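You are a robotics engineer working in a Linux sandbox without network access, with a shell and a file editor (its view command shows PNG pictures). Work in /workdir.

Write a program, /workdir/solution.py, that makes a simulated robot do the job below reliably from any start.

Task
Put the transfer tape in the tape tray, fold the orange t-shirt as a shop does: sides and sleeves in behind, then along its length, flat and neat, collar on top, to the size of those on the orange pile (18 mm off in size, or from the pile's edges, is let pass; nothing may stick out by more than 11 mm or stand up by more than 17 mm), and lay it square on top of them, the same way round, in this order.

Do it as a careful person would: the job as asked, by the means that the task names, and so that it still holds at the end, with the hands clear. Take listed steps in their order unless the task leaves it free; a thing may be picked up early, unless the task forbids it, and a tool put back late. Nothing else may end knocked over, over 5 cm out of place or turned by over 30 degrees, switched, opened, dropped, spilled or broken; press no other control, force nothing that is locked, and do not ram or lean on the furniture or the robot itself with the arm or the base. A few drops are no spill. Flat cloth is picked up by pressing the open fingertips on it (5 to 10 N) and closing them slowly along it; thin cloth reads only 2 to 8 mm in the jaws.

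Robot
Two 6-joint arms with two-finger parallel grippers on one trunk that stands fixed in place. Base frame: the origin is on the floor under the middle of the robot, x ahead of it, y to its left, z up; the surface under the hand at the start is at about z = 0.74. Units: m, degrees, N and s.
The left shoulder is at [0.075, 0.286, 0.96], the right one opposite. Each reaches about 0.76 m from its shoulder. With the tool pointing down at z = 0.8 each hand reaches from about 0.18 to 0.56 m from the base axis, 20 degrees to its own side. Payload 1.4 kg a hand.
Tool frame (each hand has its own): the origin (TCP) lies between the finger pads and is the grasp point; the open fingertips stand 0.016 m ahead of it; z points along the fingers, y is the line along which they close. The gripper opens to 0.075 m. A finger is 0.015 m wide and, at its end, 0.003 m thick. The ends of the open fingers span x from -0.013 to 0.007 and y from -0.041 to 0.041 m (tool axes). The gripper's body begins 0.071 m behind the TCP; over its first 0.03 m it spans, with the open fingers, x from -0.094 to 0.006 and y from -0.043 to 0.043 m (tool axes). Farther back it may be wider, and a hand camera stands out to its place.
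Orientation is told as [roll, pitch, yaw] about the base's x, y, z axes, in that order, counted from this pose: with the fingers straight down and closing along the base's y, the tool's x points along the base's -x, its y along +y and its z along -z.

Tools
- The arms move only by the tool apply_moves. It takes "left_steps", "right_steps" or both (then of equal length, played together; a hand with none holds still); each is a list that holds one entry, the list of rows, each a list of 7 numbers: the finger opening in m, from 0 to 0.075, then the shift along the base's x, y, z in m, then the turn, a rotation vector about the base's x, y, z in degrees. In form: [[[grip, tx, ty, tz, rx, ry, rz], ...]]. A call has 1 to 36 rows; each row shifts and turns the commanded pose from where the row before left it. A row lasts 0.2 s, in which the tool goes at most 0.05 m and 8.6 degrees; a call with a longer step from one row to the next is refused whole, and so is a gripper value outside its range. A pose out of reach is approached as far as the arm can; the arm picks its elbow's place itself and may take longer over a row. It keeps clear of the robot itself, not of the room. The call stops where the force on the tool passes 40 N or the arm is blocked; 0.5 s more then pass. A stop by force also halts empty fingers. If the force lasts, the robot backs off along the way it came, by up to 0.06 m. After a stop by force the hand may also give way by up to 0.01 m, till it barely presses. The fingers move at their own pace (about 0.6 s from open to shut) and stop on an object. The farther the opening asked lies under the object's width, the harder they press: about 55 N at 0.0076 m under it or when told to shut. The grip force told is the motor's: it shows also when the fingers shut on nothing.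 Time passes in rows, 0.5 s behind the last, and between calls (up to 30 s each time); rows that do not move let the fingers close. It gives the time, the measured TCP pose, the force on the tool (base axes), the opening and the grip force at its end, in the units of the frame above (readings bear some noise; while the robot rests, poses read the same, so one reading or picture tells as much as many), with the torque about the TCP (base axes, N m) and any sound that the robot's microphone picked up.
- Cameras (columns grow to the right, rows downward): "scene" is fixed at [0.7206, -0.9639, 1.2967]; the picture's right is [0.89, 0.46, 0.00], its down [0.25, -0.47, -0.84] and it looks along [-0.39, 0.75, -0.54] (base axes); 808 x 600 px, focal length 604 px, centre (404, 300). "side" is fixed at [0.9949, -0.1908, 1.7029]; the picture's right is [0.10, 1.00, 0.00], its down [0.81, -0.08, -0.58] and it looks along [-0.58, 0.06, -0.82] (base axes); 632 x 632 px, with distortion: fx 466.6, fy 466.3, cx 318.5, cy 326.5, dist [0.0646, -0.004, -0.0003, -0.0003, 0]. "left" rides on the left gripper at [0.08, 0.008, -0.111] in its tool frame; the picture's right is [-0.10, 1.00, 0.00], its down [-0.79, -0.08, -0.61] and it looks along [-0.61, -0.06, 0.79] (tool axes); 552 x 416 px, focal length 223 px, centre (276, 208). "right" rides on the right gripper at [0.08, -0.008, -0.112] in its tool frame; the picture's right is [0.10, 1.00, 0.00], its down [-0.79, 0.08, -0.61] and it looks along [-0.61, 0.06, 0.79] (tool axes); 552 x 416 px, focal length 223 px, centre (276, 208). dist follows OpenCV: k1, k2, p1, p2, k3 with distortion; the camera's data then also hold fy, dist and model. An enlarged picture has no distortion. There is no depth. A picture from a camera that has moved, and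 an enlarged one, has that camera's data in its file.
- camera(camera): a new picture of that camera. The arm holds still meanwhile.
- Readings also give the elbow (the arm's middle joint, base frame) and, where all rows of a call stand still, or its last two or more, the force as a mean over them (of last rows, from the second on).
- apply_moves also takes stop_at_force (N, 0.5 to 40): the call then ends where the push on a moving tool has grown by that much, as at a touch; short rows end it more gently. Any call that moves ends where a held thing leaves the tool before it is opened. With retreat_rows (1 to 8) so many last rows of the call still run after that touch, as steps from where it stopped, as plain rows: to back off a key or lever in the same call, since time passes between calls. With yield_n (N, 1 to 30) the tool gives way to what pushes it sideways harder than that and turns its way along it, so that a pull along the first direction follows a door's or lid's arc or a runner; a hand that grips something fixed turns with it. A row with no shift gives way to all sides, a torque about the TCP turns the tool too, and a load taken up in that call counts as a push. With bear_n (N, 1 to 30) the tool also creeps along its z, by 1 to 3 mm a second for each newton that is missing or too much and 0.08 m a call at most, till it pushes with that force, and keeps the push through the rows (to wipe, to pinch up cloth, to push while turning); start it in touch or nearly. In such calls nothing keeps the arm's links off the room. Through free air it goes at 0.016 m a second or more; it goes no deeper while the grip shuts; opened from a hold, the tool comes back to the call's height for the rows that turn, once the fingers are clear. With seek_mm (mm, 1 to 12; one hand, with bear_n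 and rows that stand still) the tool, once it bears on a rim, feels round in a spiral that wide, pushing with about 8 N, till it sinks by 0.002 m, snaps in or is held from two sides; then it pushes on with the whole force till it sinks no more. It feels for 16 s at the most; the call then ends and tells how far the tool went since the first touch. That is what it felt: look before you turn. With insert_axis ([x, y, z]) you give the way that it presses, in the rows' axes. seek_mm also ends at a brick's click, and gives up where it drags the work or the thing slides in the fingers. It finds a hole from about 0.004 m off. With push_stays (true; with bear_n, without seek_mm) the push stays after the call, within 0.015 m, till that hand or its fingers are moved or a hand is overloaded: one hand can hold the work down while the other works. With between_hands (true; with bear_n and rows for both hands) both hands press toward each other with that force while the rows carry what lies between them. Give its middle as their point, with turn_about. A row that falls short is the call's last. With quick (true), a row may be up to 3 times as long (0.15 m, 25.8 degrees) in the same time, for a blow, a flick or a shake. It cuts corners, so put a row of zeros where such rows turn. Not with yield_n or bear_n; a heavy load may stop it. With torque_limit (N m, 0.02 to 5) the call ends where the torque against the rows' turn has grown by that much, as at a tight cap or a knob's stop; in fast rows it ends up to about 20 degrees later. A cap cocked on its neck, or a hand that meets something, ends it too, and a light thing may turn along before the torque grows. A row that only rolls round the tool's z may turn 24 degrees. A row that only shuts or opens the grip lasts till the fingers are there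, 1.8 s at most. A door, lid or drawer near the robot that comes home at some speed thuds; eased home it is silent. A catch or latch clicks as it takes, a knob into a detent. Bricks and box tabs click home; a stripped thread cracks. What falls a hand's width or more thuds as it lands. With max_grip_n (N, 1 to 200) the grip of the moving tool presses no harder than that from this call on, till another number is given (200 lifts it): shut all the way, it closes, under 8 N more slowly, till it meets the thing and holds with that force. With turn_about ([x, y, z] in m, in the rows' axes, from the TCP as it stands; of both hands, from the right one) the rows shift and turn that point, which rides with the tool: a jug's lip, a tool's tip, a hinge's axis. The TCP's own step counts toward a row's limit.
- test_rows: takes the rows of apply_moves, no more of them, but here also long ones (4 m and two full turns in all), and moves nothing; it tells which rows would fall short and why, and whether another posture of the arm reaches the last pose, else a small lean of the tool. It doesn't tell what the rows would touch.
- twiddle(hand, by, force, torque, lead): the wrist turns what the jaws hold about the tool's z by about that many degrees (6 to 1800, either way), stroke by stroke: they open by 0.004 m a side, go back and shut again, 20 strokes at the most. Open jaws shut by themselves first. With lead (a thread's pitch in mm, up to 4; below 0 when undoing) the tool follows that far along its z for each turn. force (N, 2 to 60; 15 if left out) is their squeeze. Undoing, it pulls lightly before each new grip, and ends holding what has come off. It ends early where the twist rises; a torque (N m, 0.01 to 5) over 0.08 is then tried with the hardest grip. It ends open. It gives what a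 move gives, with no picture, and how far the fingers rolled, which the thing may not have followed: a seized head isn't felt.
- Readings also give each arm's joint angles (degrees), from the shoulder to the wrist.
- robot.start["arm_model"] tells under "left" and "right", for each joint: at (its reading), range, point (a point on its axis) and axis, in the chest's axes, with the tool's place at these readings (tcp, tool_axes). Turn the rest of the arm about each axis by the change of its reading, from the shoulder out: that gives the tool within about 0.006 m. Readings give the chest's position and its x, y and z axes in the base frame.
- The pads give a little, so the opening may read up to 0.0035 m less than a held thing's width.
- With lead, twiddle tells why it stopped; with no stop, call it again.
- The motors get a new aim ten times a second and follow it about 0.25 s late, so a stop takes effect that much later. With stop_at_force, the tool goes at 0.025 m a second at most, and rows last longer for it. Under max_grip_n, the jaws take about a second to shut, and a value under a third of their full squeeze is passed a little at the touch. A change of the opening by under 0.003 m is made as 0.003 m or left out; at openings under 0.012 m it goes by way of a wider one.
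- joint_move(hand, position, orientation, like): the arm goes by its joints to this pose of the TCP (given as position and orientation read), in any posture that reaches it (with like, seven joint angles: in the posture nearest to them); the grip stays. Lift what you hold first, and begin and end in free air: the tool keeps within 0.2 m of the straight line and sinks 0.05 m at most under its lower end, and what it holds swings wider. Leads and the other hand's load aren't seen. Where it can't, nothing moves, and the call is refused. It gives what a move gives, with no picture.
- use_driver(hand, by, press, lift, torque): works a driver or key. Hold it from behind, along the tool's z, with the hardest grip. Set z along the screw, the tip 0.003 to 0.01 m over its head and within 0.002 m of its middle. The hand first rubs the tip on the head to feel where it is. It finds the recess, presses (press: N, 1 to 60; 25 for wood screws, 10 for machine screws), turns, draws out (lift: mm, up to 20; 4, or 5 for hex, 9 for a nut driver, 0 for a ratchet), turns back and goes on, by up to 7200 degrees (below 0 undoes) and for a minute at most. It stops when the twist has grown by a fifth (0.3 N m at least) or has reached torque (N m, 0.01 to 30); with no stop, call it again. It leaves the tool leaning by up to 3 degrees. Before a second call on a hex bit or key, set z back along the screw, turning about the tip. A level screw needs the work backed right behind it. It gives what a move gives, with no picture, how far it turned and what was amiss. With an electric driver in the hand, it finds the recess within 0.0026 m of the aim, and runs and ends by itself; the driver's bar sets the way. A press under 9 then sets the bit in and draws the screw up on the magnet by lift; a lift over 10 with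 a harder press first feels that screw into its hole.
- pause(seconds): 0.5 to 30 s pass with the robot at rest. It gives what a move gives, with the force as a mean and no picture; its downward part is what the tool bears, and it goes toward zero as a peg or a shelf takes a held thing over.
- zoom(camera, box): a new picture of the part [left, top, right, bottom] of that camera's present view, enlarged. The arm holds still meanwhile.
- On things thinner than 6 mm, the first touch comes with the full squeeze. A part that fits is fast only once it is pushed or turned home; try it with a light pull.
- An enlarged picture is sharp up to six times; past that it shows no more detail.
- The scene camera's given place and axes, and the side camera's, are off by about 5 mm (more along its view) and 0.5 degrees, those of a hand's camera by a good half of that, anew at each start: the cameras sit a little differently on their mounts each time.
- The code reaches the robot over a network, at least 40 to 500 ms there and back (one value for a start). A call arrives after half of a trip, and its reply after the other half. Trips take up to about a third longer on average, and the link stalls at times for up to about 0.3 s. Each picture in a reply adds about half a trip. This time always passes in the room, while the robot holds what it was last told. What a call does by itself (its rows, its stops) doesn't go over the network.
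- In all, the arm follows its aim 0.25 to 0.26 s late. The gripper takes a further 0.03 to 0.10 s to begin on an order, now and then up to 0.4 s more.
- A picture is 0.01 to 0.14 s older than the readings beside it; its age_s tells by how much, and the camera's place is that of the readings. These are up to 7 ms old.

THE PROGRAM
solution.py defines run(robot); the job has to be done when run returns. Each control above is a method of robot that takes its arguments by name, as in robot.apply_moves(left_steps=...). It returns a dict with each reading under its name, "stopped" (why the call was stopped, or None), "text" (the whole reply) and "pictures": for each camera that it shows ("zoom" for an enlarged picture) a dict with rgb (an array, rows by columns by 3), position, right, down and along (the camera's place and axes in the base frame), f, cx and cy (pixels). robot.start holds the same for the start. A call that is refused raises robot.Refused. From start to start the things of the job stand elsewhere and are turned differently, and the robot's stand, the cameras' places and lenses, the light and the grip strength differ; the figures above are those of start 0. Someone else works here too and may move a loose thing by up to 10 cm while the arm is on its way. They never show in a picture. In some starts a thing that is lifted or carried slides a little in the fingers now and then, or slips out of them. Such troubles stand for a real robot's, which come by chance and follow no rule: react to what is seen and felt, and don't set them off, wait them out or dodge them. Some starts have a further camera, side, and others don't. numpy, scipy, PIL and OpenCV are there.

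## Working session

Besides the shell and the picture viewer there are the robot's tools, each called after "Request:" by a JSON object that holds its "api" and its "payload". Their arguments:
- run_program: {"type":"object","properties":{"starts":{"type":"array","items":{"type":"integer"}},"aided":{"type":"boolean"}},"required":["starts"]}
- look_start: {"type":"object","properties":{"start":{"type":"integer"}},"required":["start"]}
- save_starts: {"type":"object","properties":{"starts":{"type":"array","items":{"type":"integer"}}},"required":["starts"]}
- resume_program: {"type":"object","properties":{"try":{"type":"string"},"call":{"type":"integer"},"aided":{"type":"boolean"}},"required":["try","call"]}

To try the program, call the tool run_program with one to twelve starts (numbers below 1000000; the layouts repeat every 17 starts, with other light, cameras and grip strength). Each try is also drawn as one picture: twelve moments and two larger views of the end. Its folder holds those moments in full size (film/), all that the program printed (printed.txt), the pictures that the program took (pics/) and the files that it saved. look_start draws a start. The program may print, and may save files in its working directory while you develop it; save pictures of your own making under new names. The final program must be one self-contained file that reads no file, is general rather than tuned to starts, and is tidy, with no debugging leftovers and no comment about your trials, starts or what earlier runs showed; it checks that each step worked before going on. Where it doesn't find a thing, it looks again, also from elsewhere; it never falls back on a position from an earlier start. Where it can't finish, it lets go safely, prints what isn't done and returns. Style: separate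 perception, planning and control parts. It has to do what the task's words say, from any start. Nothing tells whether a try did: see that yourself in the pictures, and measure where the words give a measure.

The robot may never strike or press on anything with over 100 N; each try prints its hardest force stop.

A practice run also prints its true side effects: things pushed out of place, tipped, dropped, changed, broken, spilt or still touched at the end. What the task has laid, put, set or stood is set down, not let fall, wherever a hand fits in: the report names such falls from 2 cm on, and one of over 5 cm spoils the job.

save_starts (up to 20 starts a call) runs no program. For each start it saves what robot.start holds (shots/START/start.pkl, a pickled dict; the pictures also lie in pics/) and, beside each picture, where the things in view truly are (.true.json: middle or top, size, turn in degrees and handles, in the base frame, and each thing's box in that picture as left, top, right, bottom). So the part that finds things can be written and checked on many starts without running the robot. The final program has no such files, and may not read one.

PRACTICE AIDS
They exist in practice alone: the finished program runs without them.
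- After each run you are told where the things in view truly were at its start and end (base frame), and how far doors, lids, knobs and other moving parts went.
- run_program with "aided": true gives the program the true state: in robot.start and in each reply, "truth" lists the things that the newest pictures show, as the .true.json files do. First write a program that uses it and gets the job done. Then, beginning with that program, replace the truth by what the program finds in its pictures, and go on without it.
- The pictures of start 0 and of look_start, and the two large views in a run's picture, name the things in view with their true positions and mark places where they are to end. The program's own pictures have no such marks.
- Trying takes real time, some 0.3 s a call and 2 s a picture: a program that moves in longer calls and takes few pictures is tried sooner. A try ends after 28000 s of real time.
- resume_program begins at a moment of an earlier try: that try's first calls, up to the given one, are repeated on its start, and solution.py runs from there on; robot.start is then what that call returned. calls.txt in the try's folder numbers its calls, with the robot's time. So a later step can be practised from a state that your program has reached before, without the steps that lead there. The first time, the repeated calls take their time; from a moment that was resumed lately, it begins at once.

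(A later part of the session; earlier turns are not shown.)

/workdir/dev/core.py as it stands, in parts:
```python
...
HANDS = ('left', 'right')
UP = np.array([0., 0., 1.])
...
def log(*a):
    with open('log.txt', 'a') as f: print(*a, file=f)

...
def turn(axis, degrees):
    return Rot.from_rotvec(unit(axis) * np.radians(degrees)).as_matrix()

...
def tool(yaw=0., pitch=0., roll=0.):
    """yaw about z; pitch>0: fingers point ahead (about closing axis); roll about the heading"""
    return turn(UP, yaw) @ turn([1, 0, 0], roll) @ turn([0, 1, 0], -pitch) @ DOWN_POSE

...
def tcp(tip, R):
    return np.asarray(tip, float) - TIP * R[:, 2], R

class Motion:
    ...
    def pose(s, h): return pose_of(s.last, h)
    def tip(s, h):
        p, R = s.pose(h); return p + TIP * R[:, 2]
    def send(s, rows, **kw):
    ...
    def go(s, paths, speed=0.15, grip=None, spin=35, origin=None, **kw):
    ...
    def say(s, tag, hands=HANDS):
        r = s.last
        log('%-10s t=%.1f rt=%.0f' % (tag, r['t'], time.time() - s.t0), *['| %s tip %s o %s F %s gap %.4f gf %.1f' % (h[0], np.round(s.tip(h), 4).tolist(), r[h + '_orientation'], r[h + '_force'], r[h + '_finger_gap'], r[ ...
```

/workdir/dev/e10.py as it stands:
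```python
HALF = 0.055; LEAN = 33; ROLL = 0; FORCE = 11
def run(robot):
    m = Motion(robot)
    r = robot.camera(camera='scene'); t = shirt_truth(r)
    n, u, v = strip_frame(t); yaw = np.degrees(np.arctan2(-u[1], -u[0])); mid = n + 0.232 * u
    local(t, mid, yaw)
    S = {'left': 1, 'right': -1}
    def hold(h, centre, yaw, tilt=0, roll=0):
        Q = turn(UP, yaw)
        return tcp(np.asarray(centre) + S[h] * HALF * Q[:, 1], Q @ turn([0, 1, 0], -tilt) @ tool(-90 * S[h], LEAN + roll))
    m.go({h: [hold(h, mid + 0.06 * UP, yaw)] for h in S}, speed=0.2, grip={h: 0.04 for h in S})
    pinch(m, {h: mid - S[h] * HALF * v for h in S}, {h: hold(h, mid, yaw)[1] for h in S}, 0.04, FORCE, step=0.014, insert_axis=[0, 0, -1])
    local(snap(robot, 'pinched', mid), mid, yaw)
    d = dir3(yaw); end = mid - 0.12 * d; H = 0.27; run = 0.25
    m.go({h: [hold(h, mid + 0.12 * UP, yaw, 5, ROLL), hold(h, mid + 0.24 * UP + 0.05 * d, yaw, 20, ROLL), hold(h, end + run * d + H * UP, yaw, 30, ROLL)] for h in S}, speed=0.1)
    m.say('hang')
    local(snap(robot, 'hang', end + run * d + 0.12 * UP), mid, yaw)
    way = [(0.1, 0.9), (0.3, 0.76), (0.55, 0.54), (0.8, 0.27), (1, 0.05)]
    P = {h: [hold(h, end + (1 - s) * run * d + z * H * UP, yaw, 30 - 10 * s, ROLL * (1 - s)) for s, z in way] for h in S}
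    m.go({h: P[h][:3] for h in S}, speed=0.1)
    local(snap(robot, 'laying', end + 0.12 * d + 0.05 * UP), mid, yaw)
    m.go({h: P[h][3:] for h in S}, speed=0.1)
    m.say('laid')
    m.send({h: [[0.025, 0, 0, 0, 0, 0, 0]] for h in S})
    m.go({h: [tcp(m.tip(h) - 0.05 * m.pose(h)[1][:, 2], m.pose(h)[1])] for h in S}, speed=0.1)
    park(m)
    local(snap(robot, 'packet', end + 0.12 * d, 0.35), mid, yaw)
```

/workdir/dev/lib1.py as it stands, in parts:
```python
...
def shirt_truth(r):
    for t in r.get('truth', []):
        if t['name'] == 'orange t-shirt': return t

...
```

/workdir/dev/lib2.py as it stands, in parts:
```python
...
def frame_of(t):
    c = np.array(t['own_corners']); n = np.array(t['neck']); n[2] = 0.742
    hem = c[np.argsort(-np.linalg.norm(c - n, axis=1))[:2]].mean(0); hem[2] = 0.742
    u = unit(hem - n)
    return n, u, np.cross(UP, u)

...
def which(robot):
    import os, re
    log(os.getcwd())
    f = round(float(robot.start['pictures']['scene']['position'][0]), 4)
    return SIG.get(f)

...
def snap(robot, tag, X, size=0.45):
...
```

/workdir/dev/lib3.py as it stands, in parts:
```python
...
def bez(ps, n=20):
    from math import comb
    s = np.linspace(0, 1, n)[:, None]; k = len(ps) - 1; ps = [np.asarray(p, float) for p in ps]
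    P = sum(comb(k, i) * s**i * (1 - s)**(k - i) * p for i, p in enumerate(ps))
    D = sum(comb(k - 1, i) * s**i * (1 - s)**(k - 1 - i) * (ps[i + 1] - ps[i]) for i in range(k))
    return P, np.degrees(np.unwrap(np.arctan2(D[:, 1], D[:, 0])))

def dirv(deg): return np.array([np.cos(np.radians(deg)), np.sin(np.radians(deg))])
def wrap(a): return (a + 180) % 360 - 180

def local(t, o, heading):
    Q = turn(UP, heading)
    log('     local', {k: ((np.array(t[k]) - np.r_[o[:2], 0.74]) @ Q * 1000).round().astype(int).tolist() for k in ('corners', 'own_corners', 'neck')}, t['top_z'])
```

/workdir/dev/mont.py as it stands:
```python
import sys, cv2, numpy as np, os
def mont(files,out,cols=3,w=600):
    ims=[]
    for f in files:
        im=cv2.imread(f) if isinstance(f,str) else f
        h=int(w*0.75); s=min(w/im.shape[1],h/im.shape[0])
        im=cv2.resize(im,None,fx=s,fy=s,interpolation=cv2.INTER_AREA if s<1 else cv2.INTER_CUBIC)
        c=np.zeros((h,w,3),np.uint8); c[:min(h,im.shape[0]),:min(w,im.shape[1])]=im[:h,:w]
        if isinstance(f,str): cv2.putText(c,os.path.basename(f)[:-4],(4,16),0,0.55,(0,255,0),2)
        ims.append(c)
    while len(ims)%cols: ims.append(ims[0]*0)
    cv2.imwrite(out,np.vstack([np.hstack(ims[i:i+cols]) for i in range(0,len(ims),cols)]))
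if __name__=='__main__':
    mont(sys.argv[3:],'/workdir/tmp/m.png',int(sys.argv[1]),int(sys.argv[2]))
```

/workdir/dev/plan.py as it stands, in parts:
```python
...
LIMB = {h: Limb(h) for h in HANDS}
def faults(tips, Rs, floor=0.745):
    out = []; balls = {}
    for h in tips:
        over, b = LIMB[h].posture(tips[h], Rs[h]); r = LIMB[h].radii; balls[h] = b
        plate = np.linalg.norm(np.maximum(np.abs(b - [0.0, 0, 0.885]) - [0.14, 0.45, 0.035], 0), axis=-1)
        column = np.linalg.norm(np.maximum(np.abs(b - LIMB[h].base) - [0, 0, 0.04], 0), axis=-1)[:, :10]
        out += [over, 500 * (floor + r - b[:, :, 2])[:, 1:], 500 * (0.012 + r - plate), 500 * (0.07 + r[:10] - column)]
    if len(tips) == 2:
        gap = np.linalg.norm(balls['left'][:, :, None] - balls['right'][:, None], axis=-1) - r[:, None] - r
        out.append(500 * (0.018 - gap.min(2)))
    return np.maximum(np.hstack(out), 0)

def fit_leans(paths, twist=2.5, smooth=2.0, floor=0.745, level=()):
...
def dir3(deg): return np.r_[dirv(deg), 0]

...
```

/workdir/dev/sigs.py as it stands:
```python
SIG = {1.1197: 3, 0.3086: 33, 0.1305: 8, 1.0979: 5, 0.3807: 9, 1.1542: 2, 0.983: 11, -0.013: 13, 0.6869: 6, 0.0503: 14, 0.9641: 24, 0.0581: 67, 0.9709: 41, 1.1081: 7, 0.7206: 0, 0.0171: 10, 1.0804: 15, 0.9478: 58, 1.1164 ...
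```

View /workdir/tmp/m.png

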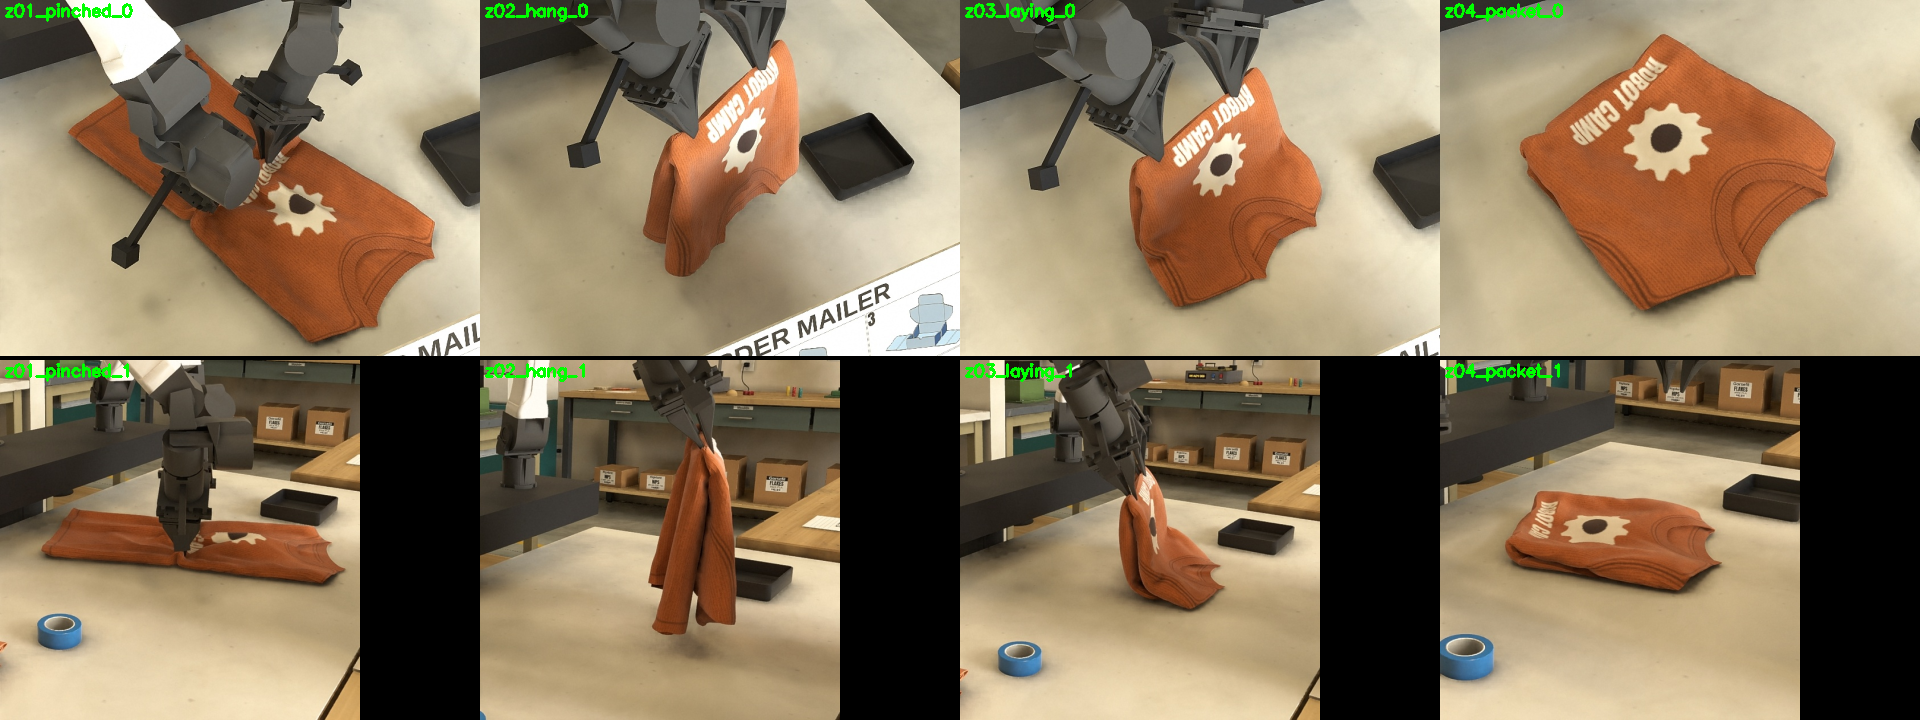

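```bash
cd /workdir/dev; python3 - <<'E'
s=open('e10.py').read()
a=s.index("    d = dir3(yaw); end"); b=s.index("    m.say('laid')")
s=s[:a]+'''    d = dir3(yaw); end = mid - 0.17 * d
    def W(way): return {h: [hold(h, mid + a * d + z * UP, yaw, tilt) for a, z, tilt in way] for h in S}
    m.go(W([(0.01, 0.04, 0), (0.06, 0.12, 10), (0.11, 0.17, 20)]), speed=0.1)
    local(snap(robot, 'up', mid + 0.1 * d + 0.08 * UP), mid, yaw)
    m.go(W([(0.03, 0.175, 20), (-0.03, 0.16, 20)]), speed=0.1)
    local(snap(robot, 'over', mid + 0.0 * d + 0.08 * UP), mid, yaw)
    m.go(W([(-0.1, 0.11, 15)]), speed=0.1)
    local(snap(robot, 'laying', mid + 0.0 * d + 0.05 * UP), mid, yaw)
    m.go(W([(-0.15, 0.05, 10), (-0.17, 0.013, 10)]), speed=0.1)
'''+s[b:]
s=s.replace("HALF = 0.055; LEAN = 33","HALF = 0.07; LEAN = 30")
open('e11.py','w').write(s)
E
cat core.py sigs.py lib1.py lib2.py lib3.py plan.py e11.py > ../solution.py
```

```text
(no output)
```

Request:
{"api": "resume_program", "payload": {"try": "008_start41", "call": 41, "aided": true}}

```text
start 41: the program ran to its end; ended at 119 s after 24 calls; force stops 0; side effects: none; picture: runs/015_start41/film.png
truly, at the start (base frame, m): transfer tape middle [0.439, -0.358, 0.75], turned -157.0 degrees; tape tray top [0.5, 0.3, 0.744], turned -90.0 degrees; orange t-shirt middle [0.418, -0.103, 0.742], its own corners (two of the hem, then the upper outer ends) [[0.674, -0.29, 0.742], [0.681, 0.074, 0.743], [0.297, 0.174, 0.743], [0.286, -0.375, 0.743]], the middle of its top edge [0.194, -0.099, 0.742], 100% lying open; folded orange t-shirt middle [0.32, -0.545, 0.771], turned -82.0 degrees; folded orange t-shirt middle [0.322, -0.548, 0.75], turned -85.0 degrees; tape tray middle [0.5, 0.3, 0.754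], turned -90.0 degrees
truly, at the end (base frame, m): transfer tape middle [0.431, -0.364, 0.75], turned -147.0 degrees; tape tray top [0.5, 0.3, 0.744], turned -90.0 degrees; orange t-shirt middle [0.339, -0.02, 0.754], its own corners (two of the hem, then the upper outer ends) [[0.344, 0.021, 0.741], [0.369, -0.072, 0.741], [0.413, -0.039, 0.741], [0.383, 0.001, 0.753]], the middle of its top edge [0.443, 0.044, 0.745], 32% lying open; folded orange t-shirt middle [0.32, -0.545, 0.771], turned -82.0 degrees; folded orange t-shirt middle [0.322, -0.548, 0.75], turned -85.0 degrees; tape tray middle [0.5, 0.3, 0.754], turned -90.0 degrees
```

```bash
cd /workdir; d=$(ls -d runs/* | tail -1); grep -v PIC $d/log.txt; python3 dev/mont.py 5 400 $d/z*_0.jpg $d/z*_1.jpg
```

```text
strip len 0.470 w 0.205 0.200
     local {'corners': [[219, -100, 10], [228, 100, 17], [-239, 103, 15], [-237, -103, 13]], 'own_corners': [[-240, 31, 2], [-236, -58, 2], [126, 4, 1], [122, -6, 7]], 'neck': [232, 12, 11]} 0.766
over       t=91.7 rt=5 | l tip [0.3777, 0.0642, 0.7553] o [0.0, -30.0, -68.3] F [-0.2, -0.1, 0.8] gap 0.0401 gf 0.1 | r tip [0.4267, -0.0643, 0.7571] o [-0.1, -30.0, 111.9] F [0.0, 0.6, 0.2] gap 0.0401 gf 0.0
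bear       t=93.8 rt=14 | l tip [0.3854, 0.0564, 0.7458] o [0.9, -32.5, -69.2] F [-1.5, 2.1, 9.3] gap 0.0401 gf 0.7 | r tip [0.4276, -0.0636, 0.7485] o [-0.4, -30.2, 112.0] F [-1.8, -1.4, 6.8] gap 0.0400 gf 0.1
closed     t=101.3 rt=56 | l tip [0.3894, 0.0538, 0.7458] o [1.3, -33.4, -69.5] F [-3.0, 2.0, 8.3] gap 0.0063 gf 24.1 | r tip [0.4341, -0.058, 0.7488] o [-1.9, -31.1, 113.0] F [-1.8, -1.9, 5.4] gap 0.0043 gf 14.1
     local {'corners': [[213, -104, 9], [207, 109, 18], [-217, 107, 15], [-203, -114, 13]], 'own_corners': [[-221, 35, 2], [-207, -74, 2], [121, 2, 1], [118, -10, 7]], 'neck': [223, 20, 2]} 0.769
     local {'corners': [[195, -103, 6], [221, 108, 14], [-40, 120, 13], [-46, -97, 2]], 'own_corners': [[-35, 47, 2], [-41, -56, 2], [94, 0, 1], [103, 7, 10]], 'neck': [214, 23, 8]} 0.907
     local {'corners': [[77, -130, 4], [75, 137, 5], [-43, 121, 11], [-47, -99, 119]], 'own_corners': [[-33, 48, 2], [-38, -55, 2], [22, -38, 1], [13, 13, 17]], 'neck': [87, 29, 9]} 0.922
     local {'corners': [[53, -138, 5], [56, 137, 8], [-108, 113, 109], [-108, -100, 72]], 'own_corners': [[-36, 41, 2], [-45, -55, 2], [11, -40, 1], [-3, 8, 13]], 'neck': [75, 26, 5]} 0.872
   NOTE ["left hand out of reach, approached as far as the arm can: row 6 (row 6: the arm would meet the robot's body; short by 0.009 m and 0.0 degrees)"]
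laid       t=113.6 rt=123 | l tip [0.2354, 0.0086, 0.7912] o [11.6, -29.4, -73.9] F [0.4, 0.4, 1.1] gap 0.0047 gf 51.6 | r tip [0.2837, -0.1205, 0.7843] o [-12.4, -29.2, 118.2] F [1.3, 0.7, -0.4] gap 0.0041 gf 12.6
     local {'corners': [[34, -140, 6], [35, 134, 8], [-170, 111, 23], [-164, -97, 32]], 'own_corners': [[-46, 39, 1], [-57, -56, 1], [-4, -42, 1], [-17, 6, 13]], 'neck': [55, 24, 5]} 0.776
```

View /workdir/tmp/m.png

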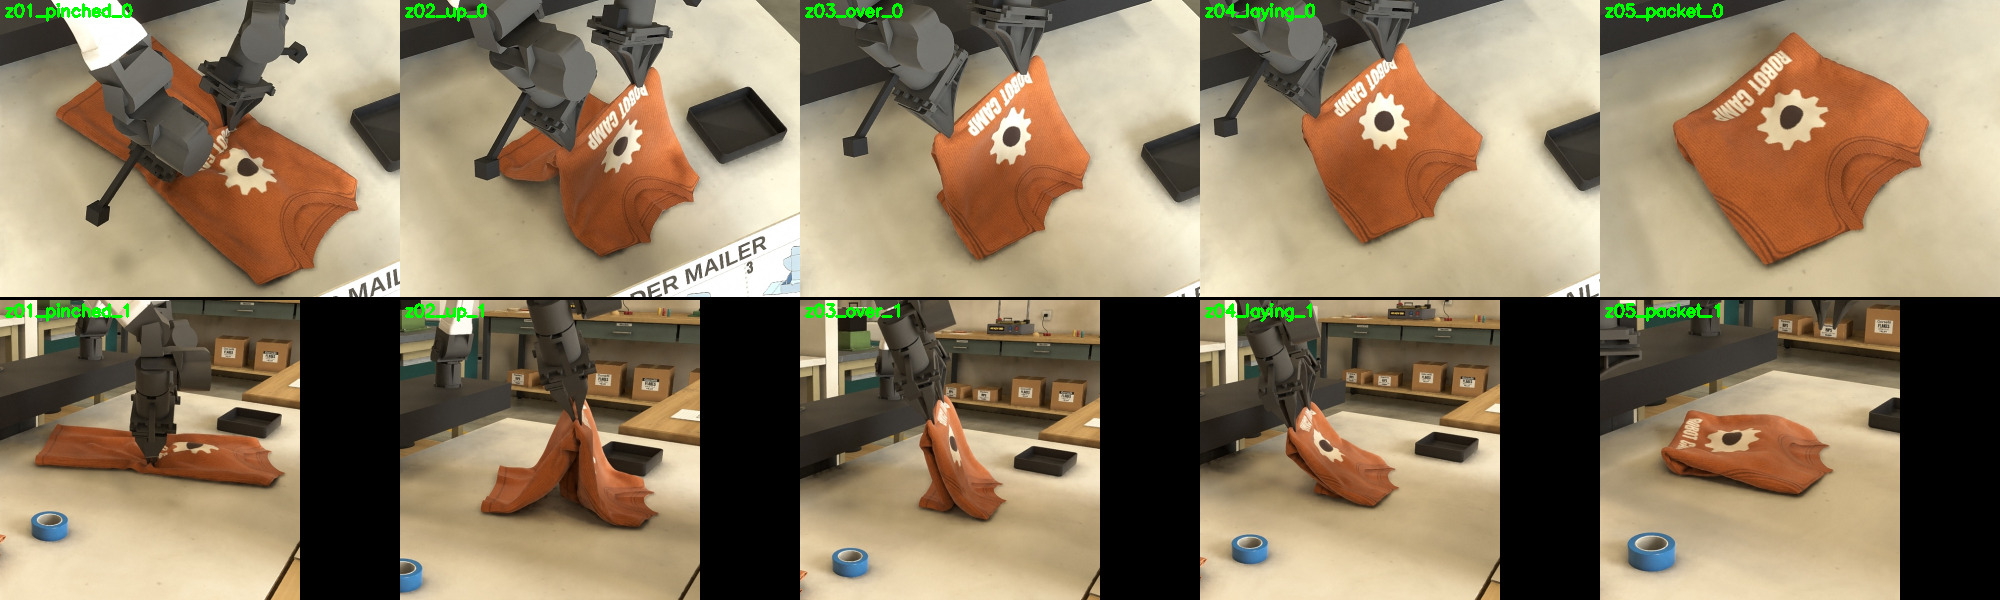

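```bash
cd /workdir/dev; cat > e12.py <<'E'
def run(robot):
    m = Motion(robot); h = 'right'; m.grip[h] = 0
    pc = np.array([0.32, -0.545]); ph = 8; T = 0.2; off = 41
    g = m.tip(h)[:2]; a0 = 58 + off - 180; a1 = ph + off - 180
    P0 = g - T * dirv(a0)
    e = pc - 0.112 * dirv(ph) - 0.095 * dirv(ph + 90); P1 = e - T * dirv(a1)
    L = np.linalg.norm(P1 - P0)
    P, A = bez([P0, P0 + 0.3 * L * dirv(a0), P1 - 0.45 * L * dirv(a1), P1], 20)
    H = P + T * np.array([dirv(a) for a in A]); s = np.r_[0, np.cumsum(np.linalg.norm(np.diff(H, axis=0), axis=1))]
    z = np.interp(s, [0, 0.08, s[-1] - 0.08, s[-1]], [0.765, 0.835, 0.845, 0.797])
    Q, f = fit_leans({h: [(np.r_[p, zz], tool(a + 180 - off - 90)) for p, a, zz in zip(H, A, z)]}); path = Q[h]
    log(f, np.c_[H, A, z].round(3))
    for i, (k0, k1) in enumerate([(1, 7), (7, 12), (12, 16), (16, 20)]):
        m.go({h: path[k0:k1]}, speed=0.09); m.say('drag', [h])
        local(snap(robot, 'drag%d' % i, np.r_[P[k1 - 1] + 0.05 * dirv(A[k1 - 1]), 0.79], 0.4), pc, ph)
    m.send({h: [[0.03, 0, 0, 0, 0, 0, 0]]})
    pa = np.r_[dirv(ph), 0]
    m.go({h: [tcp(m.tip(h) + 0.1 * UP, m.pose(h)[1]), tcp([0.35, -0.15, 0.92], tool(0))]}, speed=0.15)
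    local(snap(robot, 'done', np.r_[pc, 0.79], 0.35), pc, ph)
E
cat core.py sigs.py lib1.py lib2.py lib3.py plan.py e12.py > ../solution.py
```

```text
(no output)
```

Request:
{"api": "resume_program", "payload": {"try": "013_start41", "call": 57, "aided": true}}

```text
start 41: the program ran to its end; ended at 140 s after 18 calls; force stops 0; side effects: none; picture: runs/016_start41/film.png
truly, at the start (base frame, m): transfer tape middle [0.439, -0.358, 0.75], turned -157.0 degrees; tape tray top [0.5, 0.3, 0.744], turned -90.0 degrees; orange t-shirt middle [0.418, -0.103, 0.742], its own corners (two of the hem, then the upper outer ends) [[0.674, -0.29, 0.742], [0.681, 0.074, 0.743], [0.297, 0.174, 0.743], [0.286, -0.375, 0.743]], the middle of its top edge [0.194, -0.099, 0.742], 100% lying open; folded orange t-shirt middle [0.32, -0.545, 0.771], turned -82.0 degrees; folded orange t-shirt middle [0.322, -0.548, 0.75], turned -85.0 degrees; tape tray middle [0.5, 0.3, 0.754], turned -90.0 degrees
truly, at the end (base frame, m): transfer tape middle [0.518, -0.648, 0.75], turned 179.0 degrees; tape tray top [0.5, 0.3, 0.744], turned -90.0 degrees; orange t-shirt middle [0.318, -0.512, 0.783], its own corners (two of the hem, then the upper outer ends) [[0.416, -0.403, 0.766], [0.448, -0.634, 0.783], [0.4, -0.578, 0.787], [0.384, -0.434, 0.787]], the middle of its top edge [0.432, -0.491, 0.786], 35% lying open; tape tray middle [0.5, 0.3, 0.754], turned -90.0 degrees; folded orange t-shirt middle [0.32, -0.545, 0.771], turned -82.0 degrees; folded orange t-shirt middle [0.322, -0.548, 0.75], turned -85.0 degrees
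```

```bash
cd /workdir; d=$(ls -d runs/* | tail -1); grep -v PIC $d/log.txt; python3 dev/mont.py 5 400 $d/z*_0.jpg $d/z*_1.jpg
```

```text
0.0 [[   0.423   -0.229  -81.       0.765]
 [   0.434   -0.251  -79.171    0.786]
 [   0.442   -0.273  -77.993    0.806]
 [   0.449   -0.296  -77.408    0.827]
 [   0.455   -0.319  -77.377    0.835]
 [   0.458   -0.344  -77.871    0.836]
 [   0.46    -0.369  -78.878    0.837]
 [   0.459   -0.394  -80.391    0.837]
 [   0.456   -0.42   -82.413    0.838]
 [   0.45    -0.447  -84.949    0.839]
 [   0.441   -0.473  -88.001    0.839]
 [   0.429   -0.498  -91.565    0.84 ]
 [   0.413   -0.523  -95.619    0.841]
 [   0.394   -0.547 -100.121    0.842]
 [   0.372   -0.569 -104.998    0.843]
 [   0.346   -0.589 -110.152    0.843]
 [   0.318   -0.608 -115.459    0.844]
 [   0.288   -0.624 -120.785    0.841]
 [   0.256   -0.64  -126.002    0.819]
 [   0.222   -0.655 -131.       0.797]]
drag       t=122.4 rt=13 | r tip [0.4582, -0.3693, 0.835] o [-0.4, 0.0, -29.6] F [-1.0, 1.5, -0.6] gap 0.0031 gf 13.9
     local {'corners': [[306, 247, 7], [87, 450, 18], [-11, 279, 23], [171, 142, 56]], 'own_corners': [[143, 418, 8], [289, 251, 2], [232, 278, 12], [136, 375, 5]], 'neck': [211, 383, 2]} 0.846
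drag       t=126.2 rt=38 | r tip [0.4302, -0.498, 0.8379] o [-0.1, 0.1, -42.4] F [2.0, -0.7, -0.4] gap 0.0031 gf 13.7
     local {'corners': [[277, 93, 7], [106, 341, 18], [-24, 192, 22], [123, 21, 56]], 'own_corners': [[154, 297, 8], [261, 102, 2], [212, 141, 12], [140, 256, 5]], 'neck': [213, 247, 2]} 0.848
drag       t=129.0 rt=52 | r tip [0.3464, -0.5884, 0.8415] o [-0.1, 0.7, -60.9] F [1.4, -0.6, -0.3] gap 0.0031 gf 13.3
     local {'corners': [[189, -44, 5], [119, 259, 17], [-49, 157, 19], [22, -46, 75]], 'own_corners': [[153, 209, 8], [195, -11, 2], [161, 37, 13], [129, 172, 8]], 'neck': [187, 131, 2]} 0.849
drag       t=132.3 rt=71 | r tip [0.2235, -0.654, 0.8011] o [0.5, 0.1, -82.4] F [-0.2, 2.6, 0.8] gap 0.0031 gf 13.2
     local {'corners': [[114, -106, 43], [82, 182, 7], [-102, 124, 23], [-105, -94, 52]], 'own_corners': [[115, 127, 26], [114, -106, 43], [74, -44, 47], [79, 101, 47]], 'neck': [118, 37, 47]} 0.808
     local {'corners': [[114, -106, 43], [82, 182, 5], [-102, 124, 21], [-111, -87, 58]], 'own_corners': [[115, 127, 26], [114, -106, 43], [75, -44, 47], [79, 101, 47]], 'neck': [118, 38, 46]} 0.81
```

View /workdir/tmp/m.png

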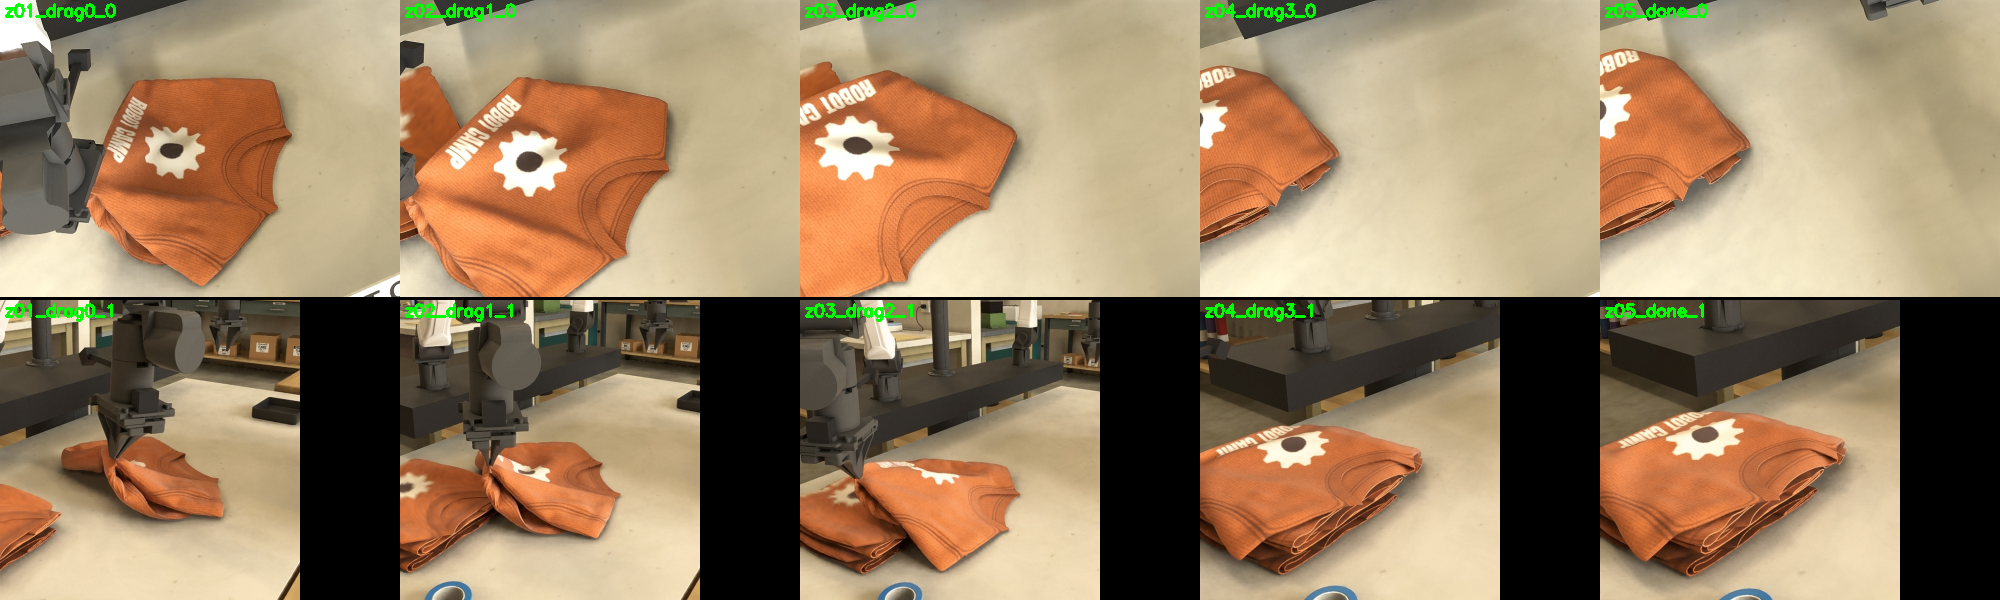

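```bash
cd /workdir/dev; sed -i 's/\[0.14, 0.45, 0.035\]/[0.155, 0.45, 0.035]/' plan.py; cat > lib4.py <<'E'

Z0 = 0.742
def P3(p, z=Z0): return np.array([p[0], p[1], z])
def heading(v): return np.degrees(np.arctan2(v[1], v[0]))

def plan(paths, tag='', **kw):
    P, f = fit_leans(paths, **kw)
    log('  plan', tag, 'fault %.2f' % f, 'lean', np.abs(fit_leans.x).max(0).round(0).tolist())
    return P

def cut(P, a, b=None): return {h: p[a:b] for h, p in P.items()}
def run_on(m, P, a, b=None, **kw):
    return m.go(cut(P, a, b), origin={h: p[a - 1] for h, p in P.items()}, **kw)
def raised(pose, d): return pose[0] + d * UP, pose[1]

def take(m, P, opening, force=8, step=0.01):
    hs = list(P)
    m.go({h: [raised(P[h][0], 0.06), raised(P[h][0], 0.02)] for h in hs}, speed=[0.25, 0.1], grip={h: opening for h in hs}, spin=42)
    m.go({h: [raised(P[h][0], 0.008)] for h in hs}, speed=0.06)
    m.say('over', hs)
    m.send({h: [[opening, 0, 0, 0, 0, 0, 0]] * 6 for h in hs}, bear_n=force, insert_axis=[0, 0, -1])
    m.say('bear', hs)
    gs = list(np.arange(opening - step, 0.0115, -step)) + [0]
    m.send({h: [[g, 0, 0, -1e-4, 0, 0, 0] for g in gs] for h in hs})
    m.say('closed', hs)

def let_go(m, hs, opening=0.022, back=None):
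    m.send({h: [[opening, 0, 0, 0, 0, 0, 0]] for h in hs})
    m.go({h: [(m.pose(h)[0] - 0.03 * m.pose(h)[1][:, 2] + 0.01 * UP + (back[h] if back else 0), m.pose(h)[1])] for h in hs}, speed=0.1)

def park(m):
    m.go({h: [raised(m.pose(h), 0.03), tcp([0.32, s * 0.38, 0.9], tool(-s * 50, 0))] for h, s in (('left', 1), ('right', -1))}, speed=0.24, spin=42)

def thing(r, name): return [t for t in r['truth'] if t['name'] == name and 'centre' in t][0]

def radial_tool(h, p, pitch): return tool(heading(np.asarray(p) - LIMB[h].base), pitch)
def need_pitch(h, p): return np.interp(np.linalg.norm((np.asarray(p) - LIMB[h].base)[:2]), [0.46, 0.53, 0.59, 0.65], [0, 16, 30, 44])

def carry_tape(m, h, a, b, zb):
    pitch = max(need_pitch(h, a), need_pitch(h, b))
    Ra, Rb = radial_tool(h, a, pitch), radial_tool(h, b, pitch); a = P3(a, 0.747); b = P3(b, zb)
    m.go({h: [tcp(a - 0.09 * Ra[:, 2], Ra), tcp(a - 0.03 * Ra[:, 2], Ra)]}, grip={h: 0.075}, speed=0.24, spin=42)
    m.go({h: [tcp(a + 0.008 * Ra[:, 2] * [1, 1, 0], Ra)]}, speed=0.08)
    m.send({h: [[0.0, 0, 0, 0, 0, 0, 0]]}, max_grip_n=15); m.say('tape', [h])
    m.go({h: [tcp(a - 0.09 * Ra[:, 2], Ra), tcp(b - 0.09 * Rb[:, 2], Rb), tcp(b + 0.012 * UP, Rb)]}, speed=0.24, spin=42)
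    m.go({h: [tcp(b + 0.008 * Rb[:, 2] * [1, 1, 0], Rb)]}, speed=0.06); m.say('down', [h])
    m.send({h: [[0.07, 0, 0, 0, 0, 0, 0]]}, max_grip_n=200)
    s = 1 if h == 'left' else -1
    m.go({h: [tcp(b - 0.08 * Rb[:, 2], Rb), tcp([0.32, s * 0.38, 0.9], tool(-s * 50, 0))]}, speed=0.24, spin=42)

def spin_ccw(m, frame, goal, target=-90):
    n, u, v = frame; c = n + 0.23 * u; angle = wrap(target - heading(-u))
    tips = {'left': n + 0.36 * u + 0.145 * v, 'right': n + 0.075 * u - 0.15 * v}; yaw0 = {'left': -35, 'right': -65}
    fs = np.linspace(0, 1, 10)
    P = plan({h: [(c + f * (P3(goal) - c) + turn(UP, f * angle) @ (tips[h] - c), tool(yaw0[h] + f * angle)) for f in fs] for h in HANDS}, 'spin', level=range(10))
    m.go({h: [raised(P[h][0], 0.06), raised(P[h][0], 0.02)] for h in HANDS}, speed=[0.25, 0.1], grip={h: 0.07 for h in HANDS}, spin=42)
    m.go({h: [raised(P[h][0], 0.006)] for h in HANDS}, speed=0.06)
    m.send({h: [[0.07, 0, 0, 0, 0, 0, 0]] * 5 for h in HANDS}, bear_n=4, insert_axis=[0, 0, -1]); m.say('bear')
    run_on(m, P, 1, speed=0.09, bear_n=4, insert_axis=[0, 0, -1]); m.say('turned')
    m.go({h: [(m.pose(h)[0] - 0.05 * m.pose(h)[1][:, 2], m.pose(h)[1])] for h in HANDS}, speed=0.15)
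    park(m)

def flip_fold(m, robot, frame, half=0.10, endx=0.27, endy=0., opening=0.035, top=0.39, hangx=0.58):
    n, u, v = frame; far = -v
    us = {'right': 0.065, 'left': 0.445}; S = {'right': 1, 'left': -1}; paths = {}
    for h in HANDS:
        a = n + us[h] * u + half * far; e = np.array([endx, endy + us[h] - 0.24, Z0]); g = P3([hangx, e[1]], Z0 + top)
        pts = [a] + [a + f * (g - a) * [f, f, 1] for f in (0.08, 0.3, 0.55, 0.8, 1)]
        pts += [e + (g - e) * [x, 0, z] for x, z in ((0.9, 0.88), (0.7, 0.68), (0.48, 0.48), (0.27, 0.28), (0.1, 0.12), (0, 0.025))]
        yaws = np.interp(range(12), [0, 5], [heading(far), 0]) + 90 * S[h]
        paths[h] = [(p, tool(y)) for p, y in zip(pts, yaws)]
    P = plan(paths, 'flip', level=[0])
    take(m, P, opening)
    m.go(cut(P, 1, 2), speed=0.1); m.say('lifted')
    m.go(cut(P, 2, 6), speed=0.16); m.say('hang')
    snap(robot, 'hang', [hangx, endy, 0.93], 0.55)
    run_on(m, P, 6, speed=0.14); m.say('laid')
    let_go(m, HANDS); park(m)

def fold_over(m, robot, t, near, width=0.212, lost=0.015, opening=0.03, arch=0.55, inset=0.014):
    c = np.array(t['own_corners']); c[:, 2] = Z0
    hem = c[:2][np.argmax(c[:2, 0])]; sl = c[2:][np.argmax(c[2:, 0])]
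    o, far = near; u = np.cross(UP, far); paths = {}
    for h, a in (('left', hem - inset * (far + u)), ('right', sl - inset * (1.5 * far - u))):
        r = (a - o) @ far - width - lost / 2
        pts = [a + r * (np.cos(th) - 1) * far + (arch * r * np.sin(th) + 0.02 * min(1, th)) * UP for th in np.radians([0, 25, 60, 90, 120, 150, 180])]
        paths[h] = [(p, tool(heading(far), 15)) for p in pts]
        log(h, a, r)
    P = plan(paths, 'over', level=[0])
    take(m, P, opening)
    snap(robot, 'opinch', o + 0.2 * far, 0.5)
    m.go(cut(P, 1, 2), speed=0.1); m.say('lifted')
    m.go(cut(P, 2, None), speed=0.12); m.say('laid')
    snap(robot, 'olaid', o + 0.15 * far, 0.5)
    let_go(m, HANDS); park(m)
E
cat > e13.py <<'E'
VAR = {7: dict(), 3: dict(arch=0.35), 14: dict(arch=0.8), 16: dict(opening=0.04), 0: dict(inset=0.02), 12: dict(inset=0.008)}
def run(robot):
    m = Motion(robot)
    var = VAR[which(robot)]; log(var)
    r = robot.start; t = shirt_truth(r)
    n, u, v = frame_of(t); y0 = (n + 0.25 * u)[1]
    hand = P3([0.36, 0.0])
    carry_tape(m, 'right', thing(r, 'transfer tape')['centre'], hand, 0.751)
    r2 = robot.camera(camera='side')
    carry_tape(m, 'left', thing(r2, 'transfer tape')['centre'], thing(r, 'tape tray')['centre'], 0.752)
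    yc = min(y0 + 0.06, 0.09)
    spin_ccw(m, (n, u, v), (0.385, yc))
    t = snap(robot, 'spun', [0.385, yc, Z0], 0.6)
    flip_fold(m, robot, frame_of(t), endy=yc)
    t = snap(robot, 'flipped', [0.42, yc, Z0], 0.55); local(t, [0.27, yc], 0)
    fold_over(m, robot, t, (P3([0.265, yc]), dir3(0)), **var)
    t = snap(robot, 'strip', [0.37, yc, Z0], 0.5); local(t, [0.27, yc], 0)
E
cat core.py sigs.py lib1.py lib2.py lib3.py plan.py lib4.py e13.py > ../solution.py
```

```text
(no output)
```

Request:
{"api": "run_program", "payload": {"starts": [7,3,14,16,0,12], "aided": true}}

```text
start 7: the program ran to its end; ended at 94 s after 54 calls; force stops 0; side effects: camp tape was dropped, not set down; picture: runs/017_start7/film.png
truly, at the start (base frame, m): transfer tape middle [0.439, -0.358, 0.75], turned -157.0 degrees; tape tray top [0.5, 0.3, 0.744], turned -90.0 degrees; orange t-shirt middle [0.418, -0.103, 0.742], its own corners (two of the hem, then the upper outer ends) [[0.674, -0.29, 0.742], [0.681, 0.074, 0.743], [0.297, 0.174, 0.743], [0.286, -0.375, 0.743]], the middle of its top edge [0.194, -0.099, 0.742], 100% lying open; folded orange t-shirt middle [0.32, -0.545, 0.771], turned -82.0 degrees; tape tray middle [0.5, 0.3, 0.754], turned -90.0 degrees; folded orange t-shirt middle [0.322, -0.548, 0.75], turned -85.0 degrees
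truly, at the end (base frame, m): transfer tape middle [0.458, -0.084, 0.75], turned -2.0 degrees; tape tray top [0.5, 0.3, 0.744], turned -90.0 degrees; orange t-shirt middle [0.373, -0.078, 0.749], its own corners (two of the hem, then the upper outer ends) [[0.346, 0.183, 0.747], [0.501, 0.163, 0.742], [0.469, -0.21, 0.746], [0.431, -0.192, 0.745]], the middle of its top edge [0.348, -0.294, 0.742], 56% lying open; folded orange t-shirt middle [0.32, -0.545, 0.771], turned -82.0 degrees; folded orange t-shirt middle [0.322, -0.548, 0.75], turned -85.0 degrees; tape tray middle [0.5, 0.3, 0.754], turned -90.0 degrees

start 3: the program ran to its end; ended at 104 s after 54 calls; force stops 0; side effects: none; picture: runs/017_start3/film.png
truly, at the start (base frame, m): transfer tape middle [0.529, -0.421, 0.75], turned -23.0 degrees; tape tray top [0.5, 0.45, 0.744], turned -90.0 degrees; orange t-shirt middle [0.429, 0.049, 0.742], its own corners (two of the hem, then the upper outer ends) [[0.678, -0.147, 0.742], [0.698, 0.217, 0.743], [0.318, 0.331, 0.743], [0.287, -0.217, 0.743]], the middle of its top edge [0.205, 0.062, 0.742], 100% lying open; folded orange t-shirt middle [0.318, -0.399, 0.771], turned -82.0 degrees; folded orange t-shirt middle [0.32, -0.402, 0.75], turned -85.0 degrees; tape tray middle [0.5, 0.45, 0.754], turned -90.0 degrees
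truly, at the end (base frame, m): transfer tape middle [0.45, 0.074, 0.751], turned -50.0 degrees; tape tray top [0.5, 0.45, 0.744], turned -90.0 degrees; orange t-shirt middle [0.395, 0.052, 0.751], its own corners (two of the hem, then the upper outer ends) [[0.354, 0.311, 0.745], [0.522, 0.276, 0.743], [0.479, -0.055, 0.741], [0.416, -0.052, 0.756]], the middle of its top edge [0.354, -0.152, 0.742], 60% lying open; folded orange t-shirt middle [0.318, -0.399, 0.771], turned -82.0 degrees; folded orange t-shirt middle [0.32, -0.402, 0.75], turned -85.0 degrees; tape tray middle [0.5, 0.45, 0.754], turned -90.0 degrees

start 14: the program ran to its end; ended at 86 s after 54 calls; force stops 0; side effects: none; picture: runs/017_start14/film.png
truly, at the start (base frame, m): transfer tape middle [0.665, -0.256, 0.75], turned 87.0 degrees; tape tray top [0.5, 0.5, 0.744], turned -90.0 degrees; orange t-shirt middle [0.412, 0.091, 0.742], its own corners (two of the hem, then the upper outer ends) [[0.681, -0.076, 0.742], [0.661, 0.288, 0.743], [0.27, 0.358, 0.743], [0.301, -0.19, 0.743]], the middle of its top edge [0.188, 0.079, 0.742], 100% lying open; folded orange t-shirt middle [0.313, -0.324, 0.771], turned -67.0 degrees; folded orange t-shirt middle [0.315, -0.329, 0.75], turned -70.0 degrees; tape tray middle [0.5, 0.5, 0.754], turned -90.0 degrees
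truly, at the end (base frame, m): transfer tape middle [0.499, 0.505, 0.754], turned -162.0 degrees; tape tray top [0.5, 0.5, 0.744], turned -90.0 degrees; orange t-shirt middle [0.366, 0.071, 0.749], its own corners (two of the hem, then the upper outer ends) [[0.334, 0.328, 0.748], [0.506, 0.314, 0.742], [0.442, -0.035, 0.754], [0.422, -0.056, 0.749]], the middle of its top edge [0.358, -0.147, 0.752], 55% lying open; folded orange t-shirt middle [0.313, -0.324, 0.771], turned -67.0 degrees; folded orange t-shirt middle [0.315, -0.329, 0.75], turned -70.0 degrees; tape tray middle [0.5, 0.5, 0.754], turned -90.0 degrees

start 16: the program ran to its end; ended at 89 s after 54 calls; force stops 0; side effects: none; picture: runs/017_start16/film.png
truly, at the start (base frame, m): transfer tape middle [0.552, -0.37, 0.75], turned -41.0 degrees; tape tray top [0.5, 0.35, 0.744], turned -90.0 degrees; orange t-shirt middle [0.429, -0.032, 0.742], its own corners (two of the hem, then the upper outer ends) [[0.687, -0.217, 0.742], [0.69, 0.148, 0.743], [0.305, 0.244, 0.743], [0.3, -0.305, 0.743]], the middle of its top edge [0.205, -0.03, 0.742], 100% lying open; folded orange t-shirt middle [0.287, -0.458, 0.771], turned -101.0 degrees; folded orange t-shirt middle [0.283, -0.471, 0.75], turned -104.0 degrees; tape tray middle [0.5, 0.35, 0.754], turned -90.0 degrees
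truly, at the end (base frame, m): transfer tape middle [0.497, 0.349, 0.754], turned 64.0 degrees; tape tray top [0.5, 0.35, 0.744], turned -90.0 degrees; orange t-shirt middle [0.373, 0.008, 0.749], its own corners (two of the hem, then the upper outer ends) [[0.339, 0.267, 0.749], [0.51, 0.246, 0.742], [0.467, -0.111, 0.757], [0.44, -0.118, 0.745]], the middle of its top edge [0.359, -0.209, 0.751], 54% lying open; folded orange t-shirt middle [0.287, -0.458, 0.771], turned -101.0 degrees; folded orange t-shirt middle [0.283, -0.471, 0.75], turned -104.0 degrees; tape tray middle [0.5, 0.35, 0.754], turned -90.0 degrees

start 0: the program crashed; ended at 108 s after 54 calls; force stops 0; side effects: camp tape was dropped, not set down; picture: runs/017_start0/film.png
truly, at the start (base frame, m): transfer tape middle [0.602, -0.542, 0.75], turned -166.0 degrees; tape tray top [0.5, 0.3, 0.744], turned -90.0 degrees; orange t-shirt middle [0.42, -0.09, 0.742], its own corners (two of the hem, then the upper outer ends) [[0.691, -0.255, 0.742], [0.667, 0.109, 0.743], [0.276, 0.176, 0.743], [0.311, -0.372, 0.743]], the middle of its top edge [0.196, -0.104, 0.742], 100% lying open; folded orange t-shirt middle [0.277, -0.566, 0.771], turned -91.0 degrees; folded orange t-shirt middle [0.275, -0.576, 0.75], turned -94.0 degrees; tape tray middle [0.5, 0.3, 0.754], turned -90.0 degrees
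truly, at the end (base frame, m): 
Traceback (most recent call last):
  File "solution.py", line 522, in run
    t = snap(robot, 'strip', [0.37, yc, Z0], 0.5); local(t, [0.27, yc], 0)
                                                   ~~~~~^^^^^^^^^^^^^^^^^^
  File "solution.py", line 339, in local
    log('     local', {k: ((np.array(t[k]) - np.r_[o[:2], 0.74]) @ Q * 1000).round().astype(int).tolist() for k in ('corners', 'own_corners', 'neck')}, t['top_z'])
                                     ~^^^
TypeError: 'NoneType' object is not subscriptable

start 12: the program ran to its end; ended at 86 s after 54 calls; force stops 0; side effects: none; picture: runs/017_start12/film.png
truly, at the start (base frame, m): transfer tape middle [0.655, -0.387, 0.75], turned 60.0 degrees; tape tray top [0.55, 0.35, 0.744], turned -90.0 degrees; orange t-shirt middle [0.466, -0.048, 0.742], its own corners (two of the hem, then the upper outer ends) [[0.723, -0.234, 0.742], [0.728, 0.13, 0.743], [0.344, 0.228, 0.743], [0.335, -0.32, 0.743]], the middle of its top edge [0.242, -0.044, 0.742], 100% lying open; folded orange t-shirt middle [0.41, -0.479, 0.771], turned -91.0 degrees; folded orange t-shirt middle [0.408, -0.489, 0.75], turned -93.0 degrees; tape tray middle [0.55, 0.35, 0.754], turned -90.0 degrees
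truly, at the end (base frame, m): transfer tape middle [0.421, 0.29, 0.758], turned 111.0 degrees; tape tray top [0.435, 0.303, 0.744], turned -128.0 degrees; orange t-shirt middle [0.281, 0.244, 0.759], its own corners (two of the hem, then the upper outer ends) [[0.309, 0.029, 0.742], [0.298, 0.207, 0.761], [0.412, 0.384, 0.741], [0.142, 0.218, 0.741]], the middle of its top edge [0.366, 0.373, 0.765], 31% lying open; folded orange t-shirt middle [0.41, -0.479, 0.771], turned -91.0 degrees; folded orange t-shirt middle [0.408, -0.489, 0.75], turned -93.0 degrees; tape tray middle [0.435, 0.303, 0.754], turned -128.0 degrees
truly, parts that move: blue mailer tuck flap turns from 90 (shut) to 0 (open) degrees: -0 at the start, -0 to -0 on the way, -0 at the end
```

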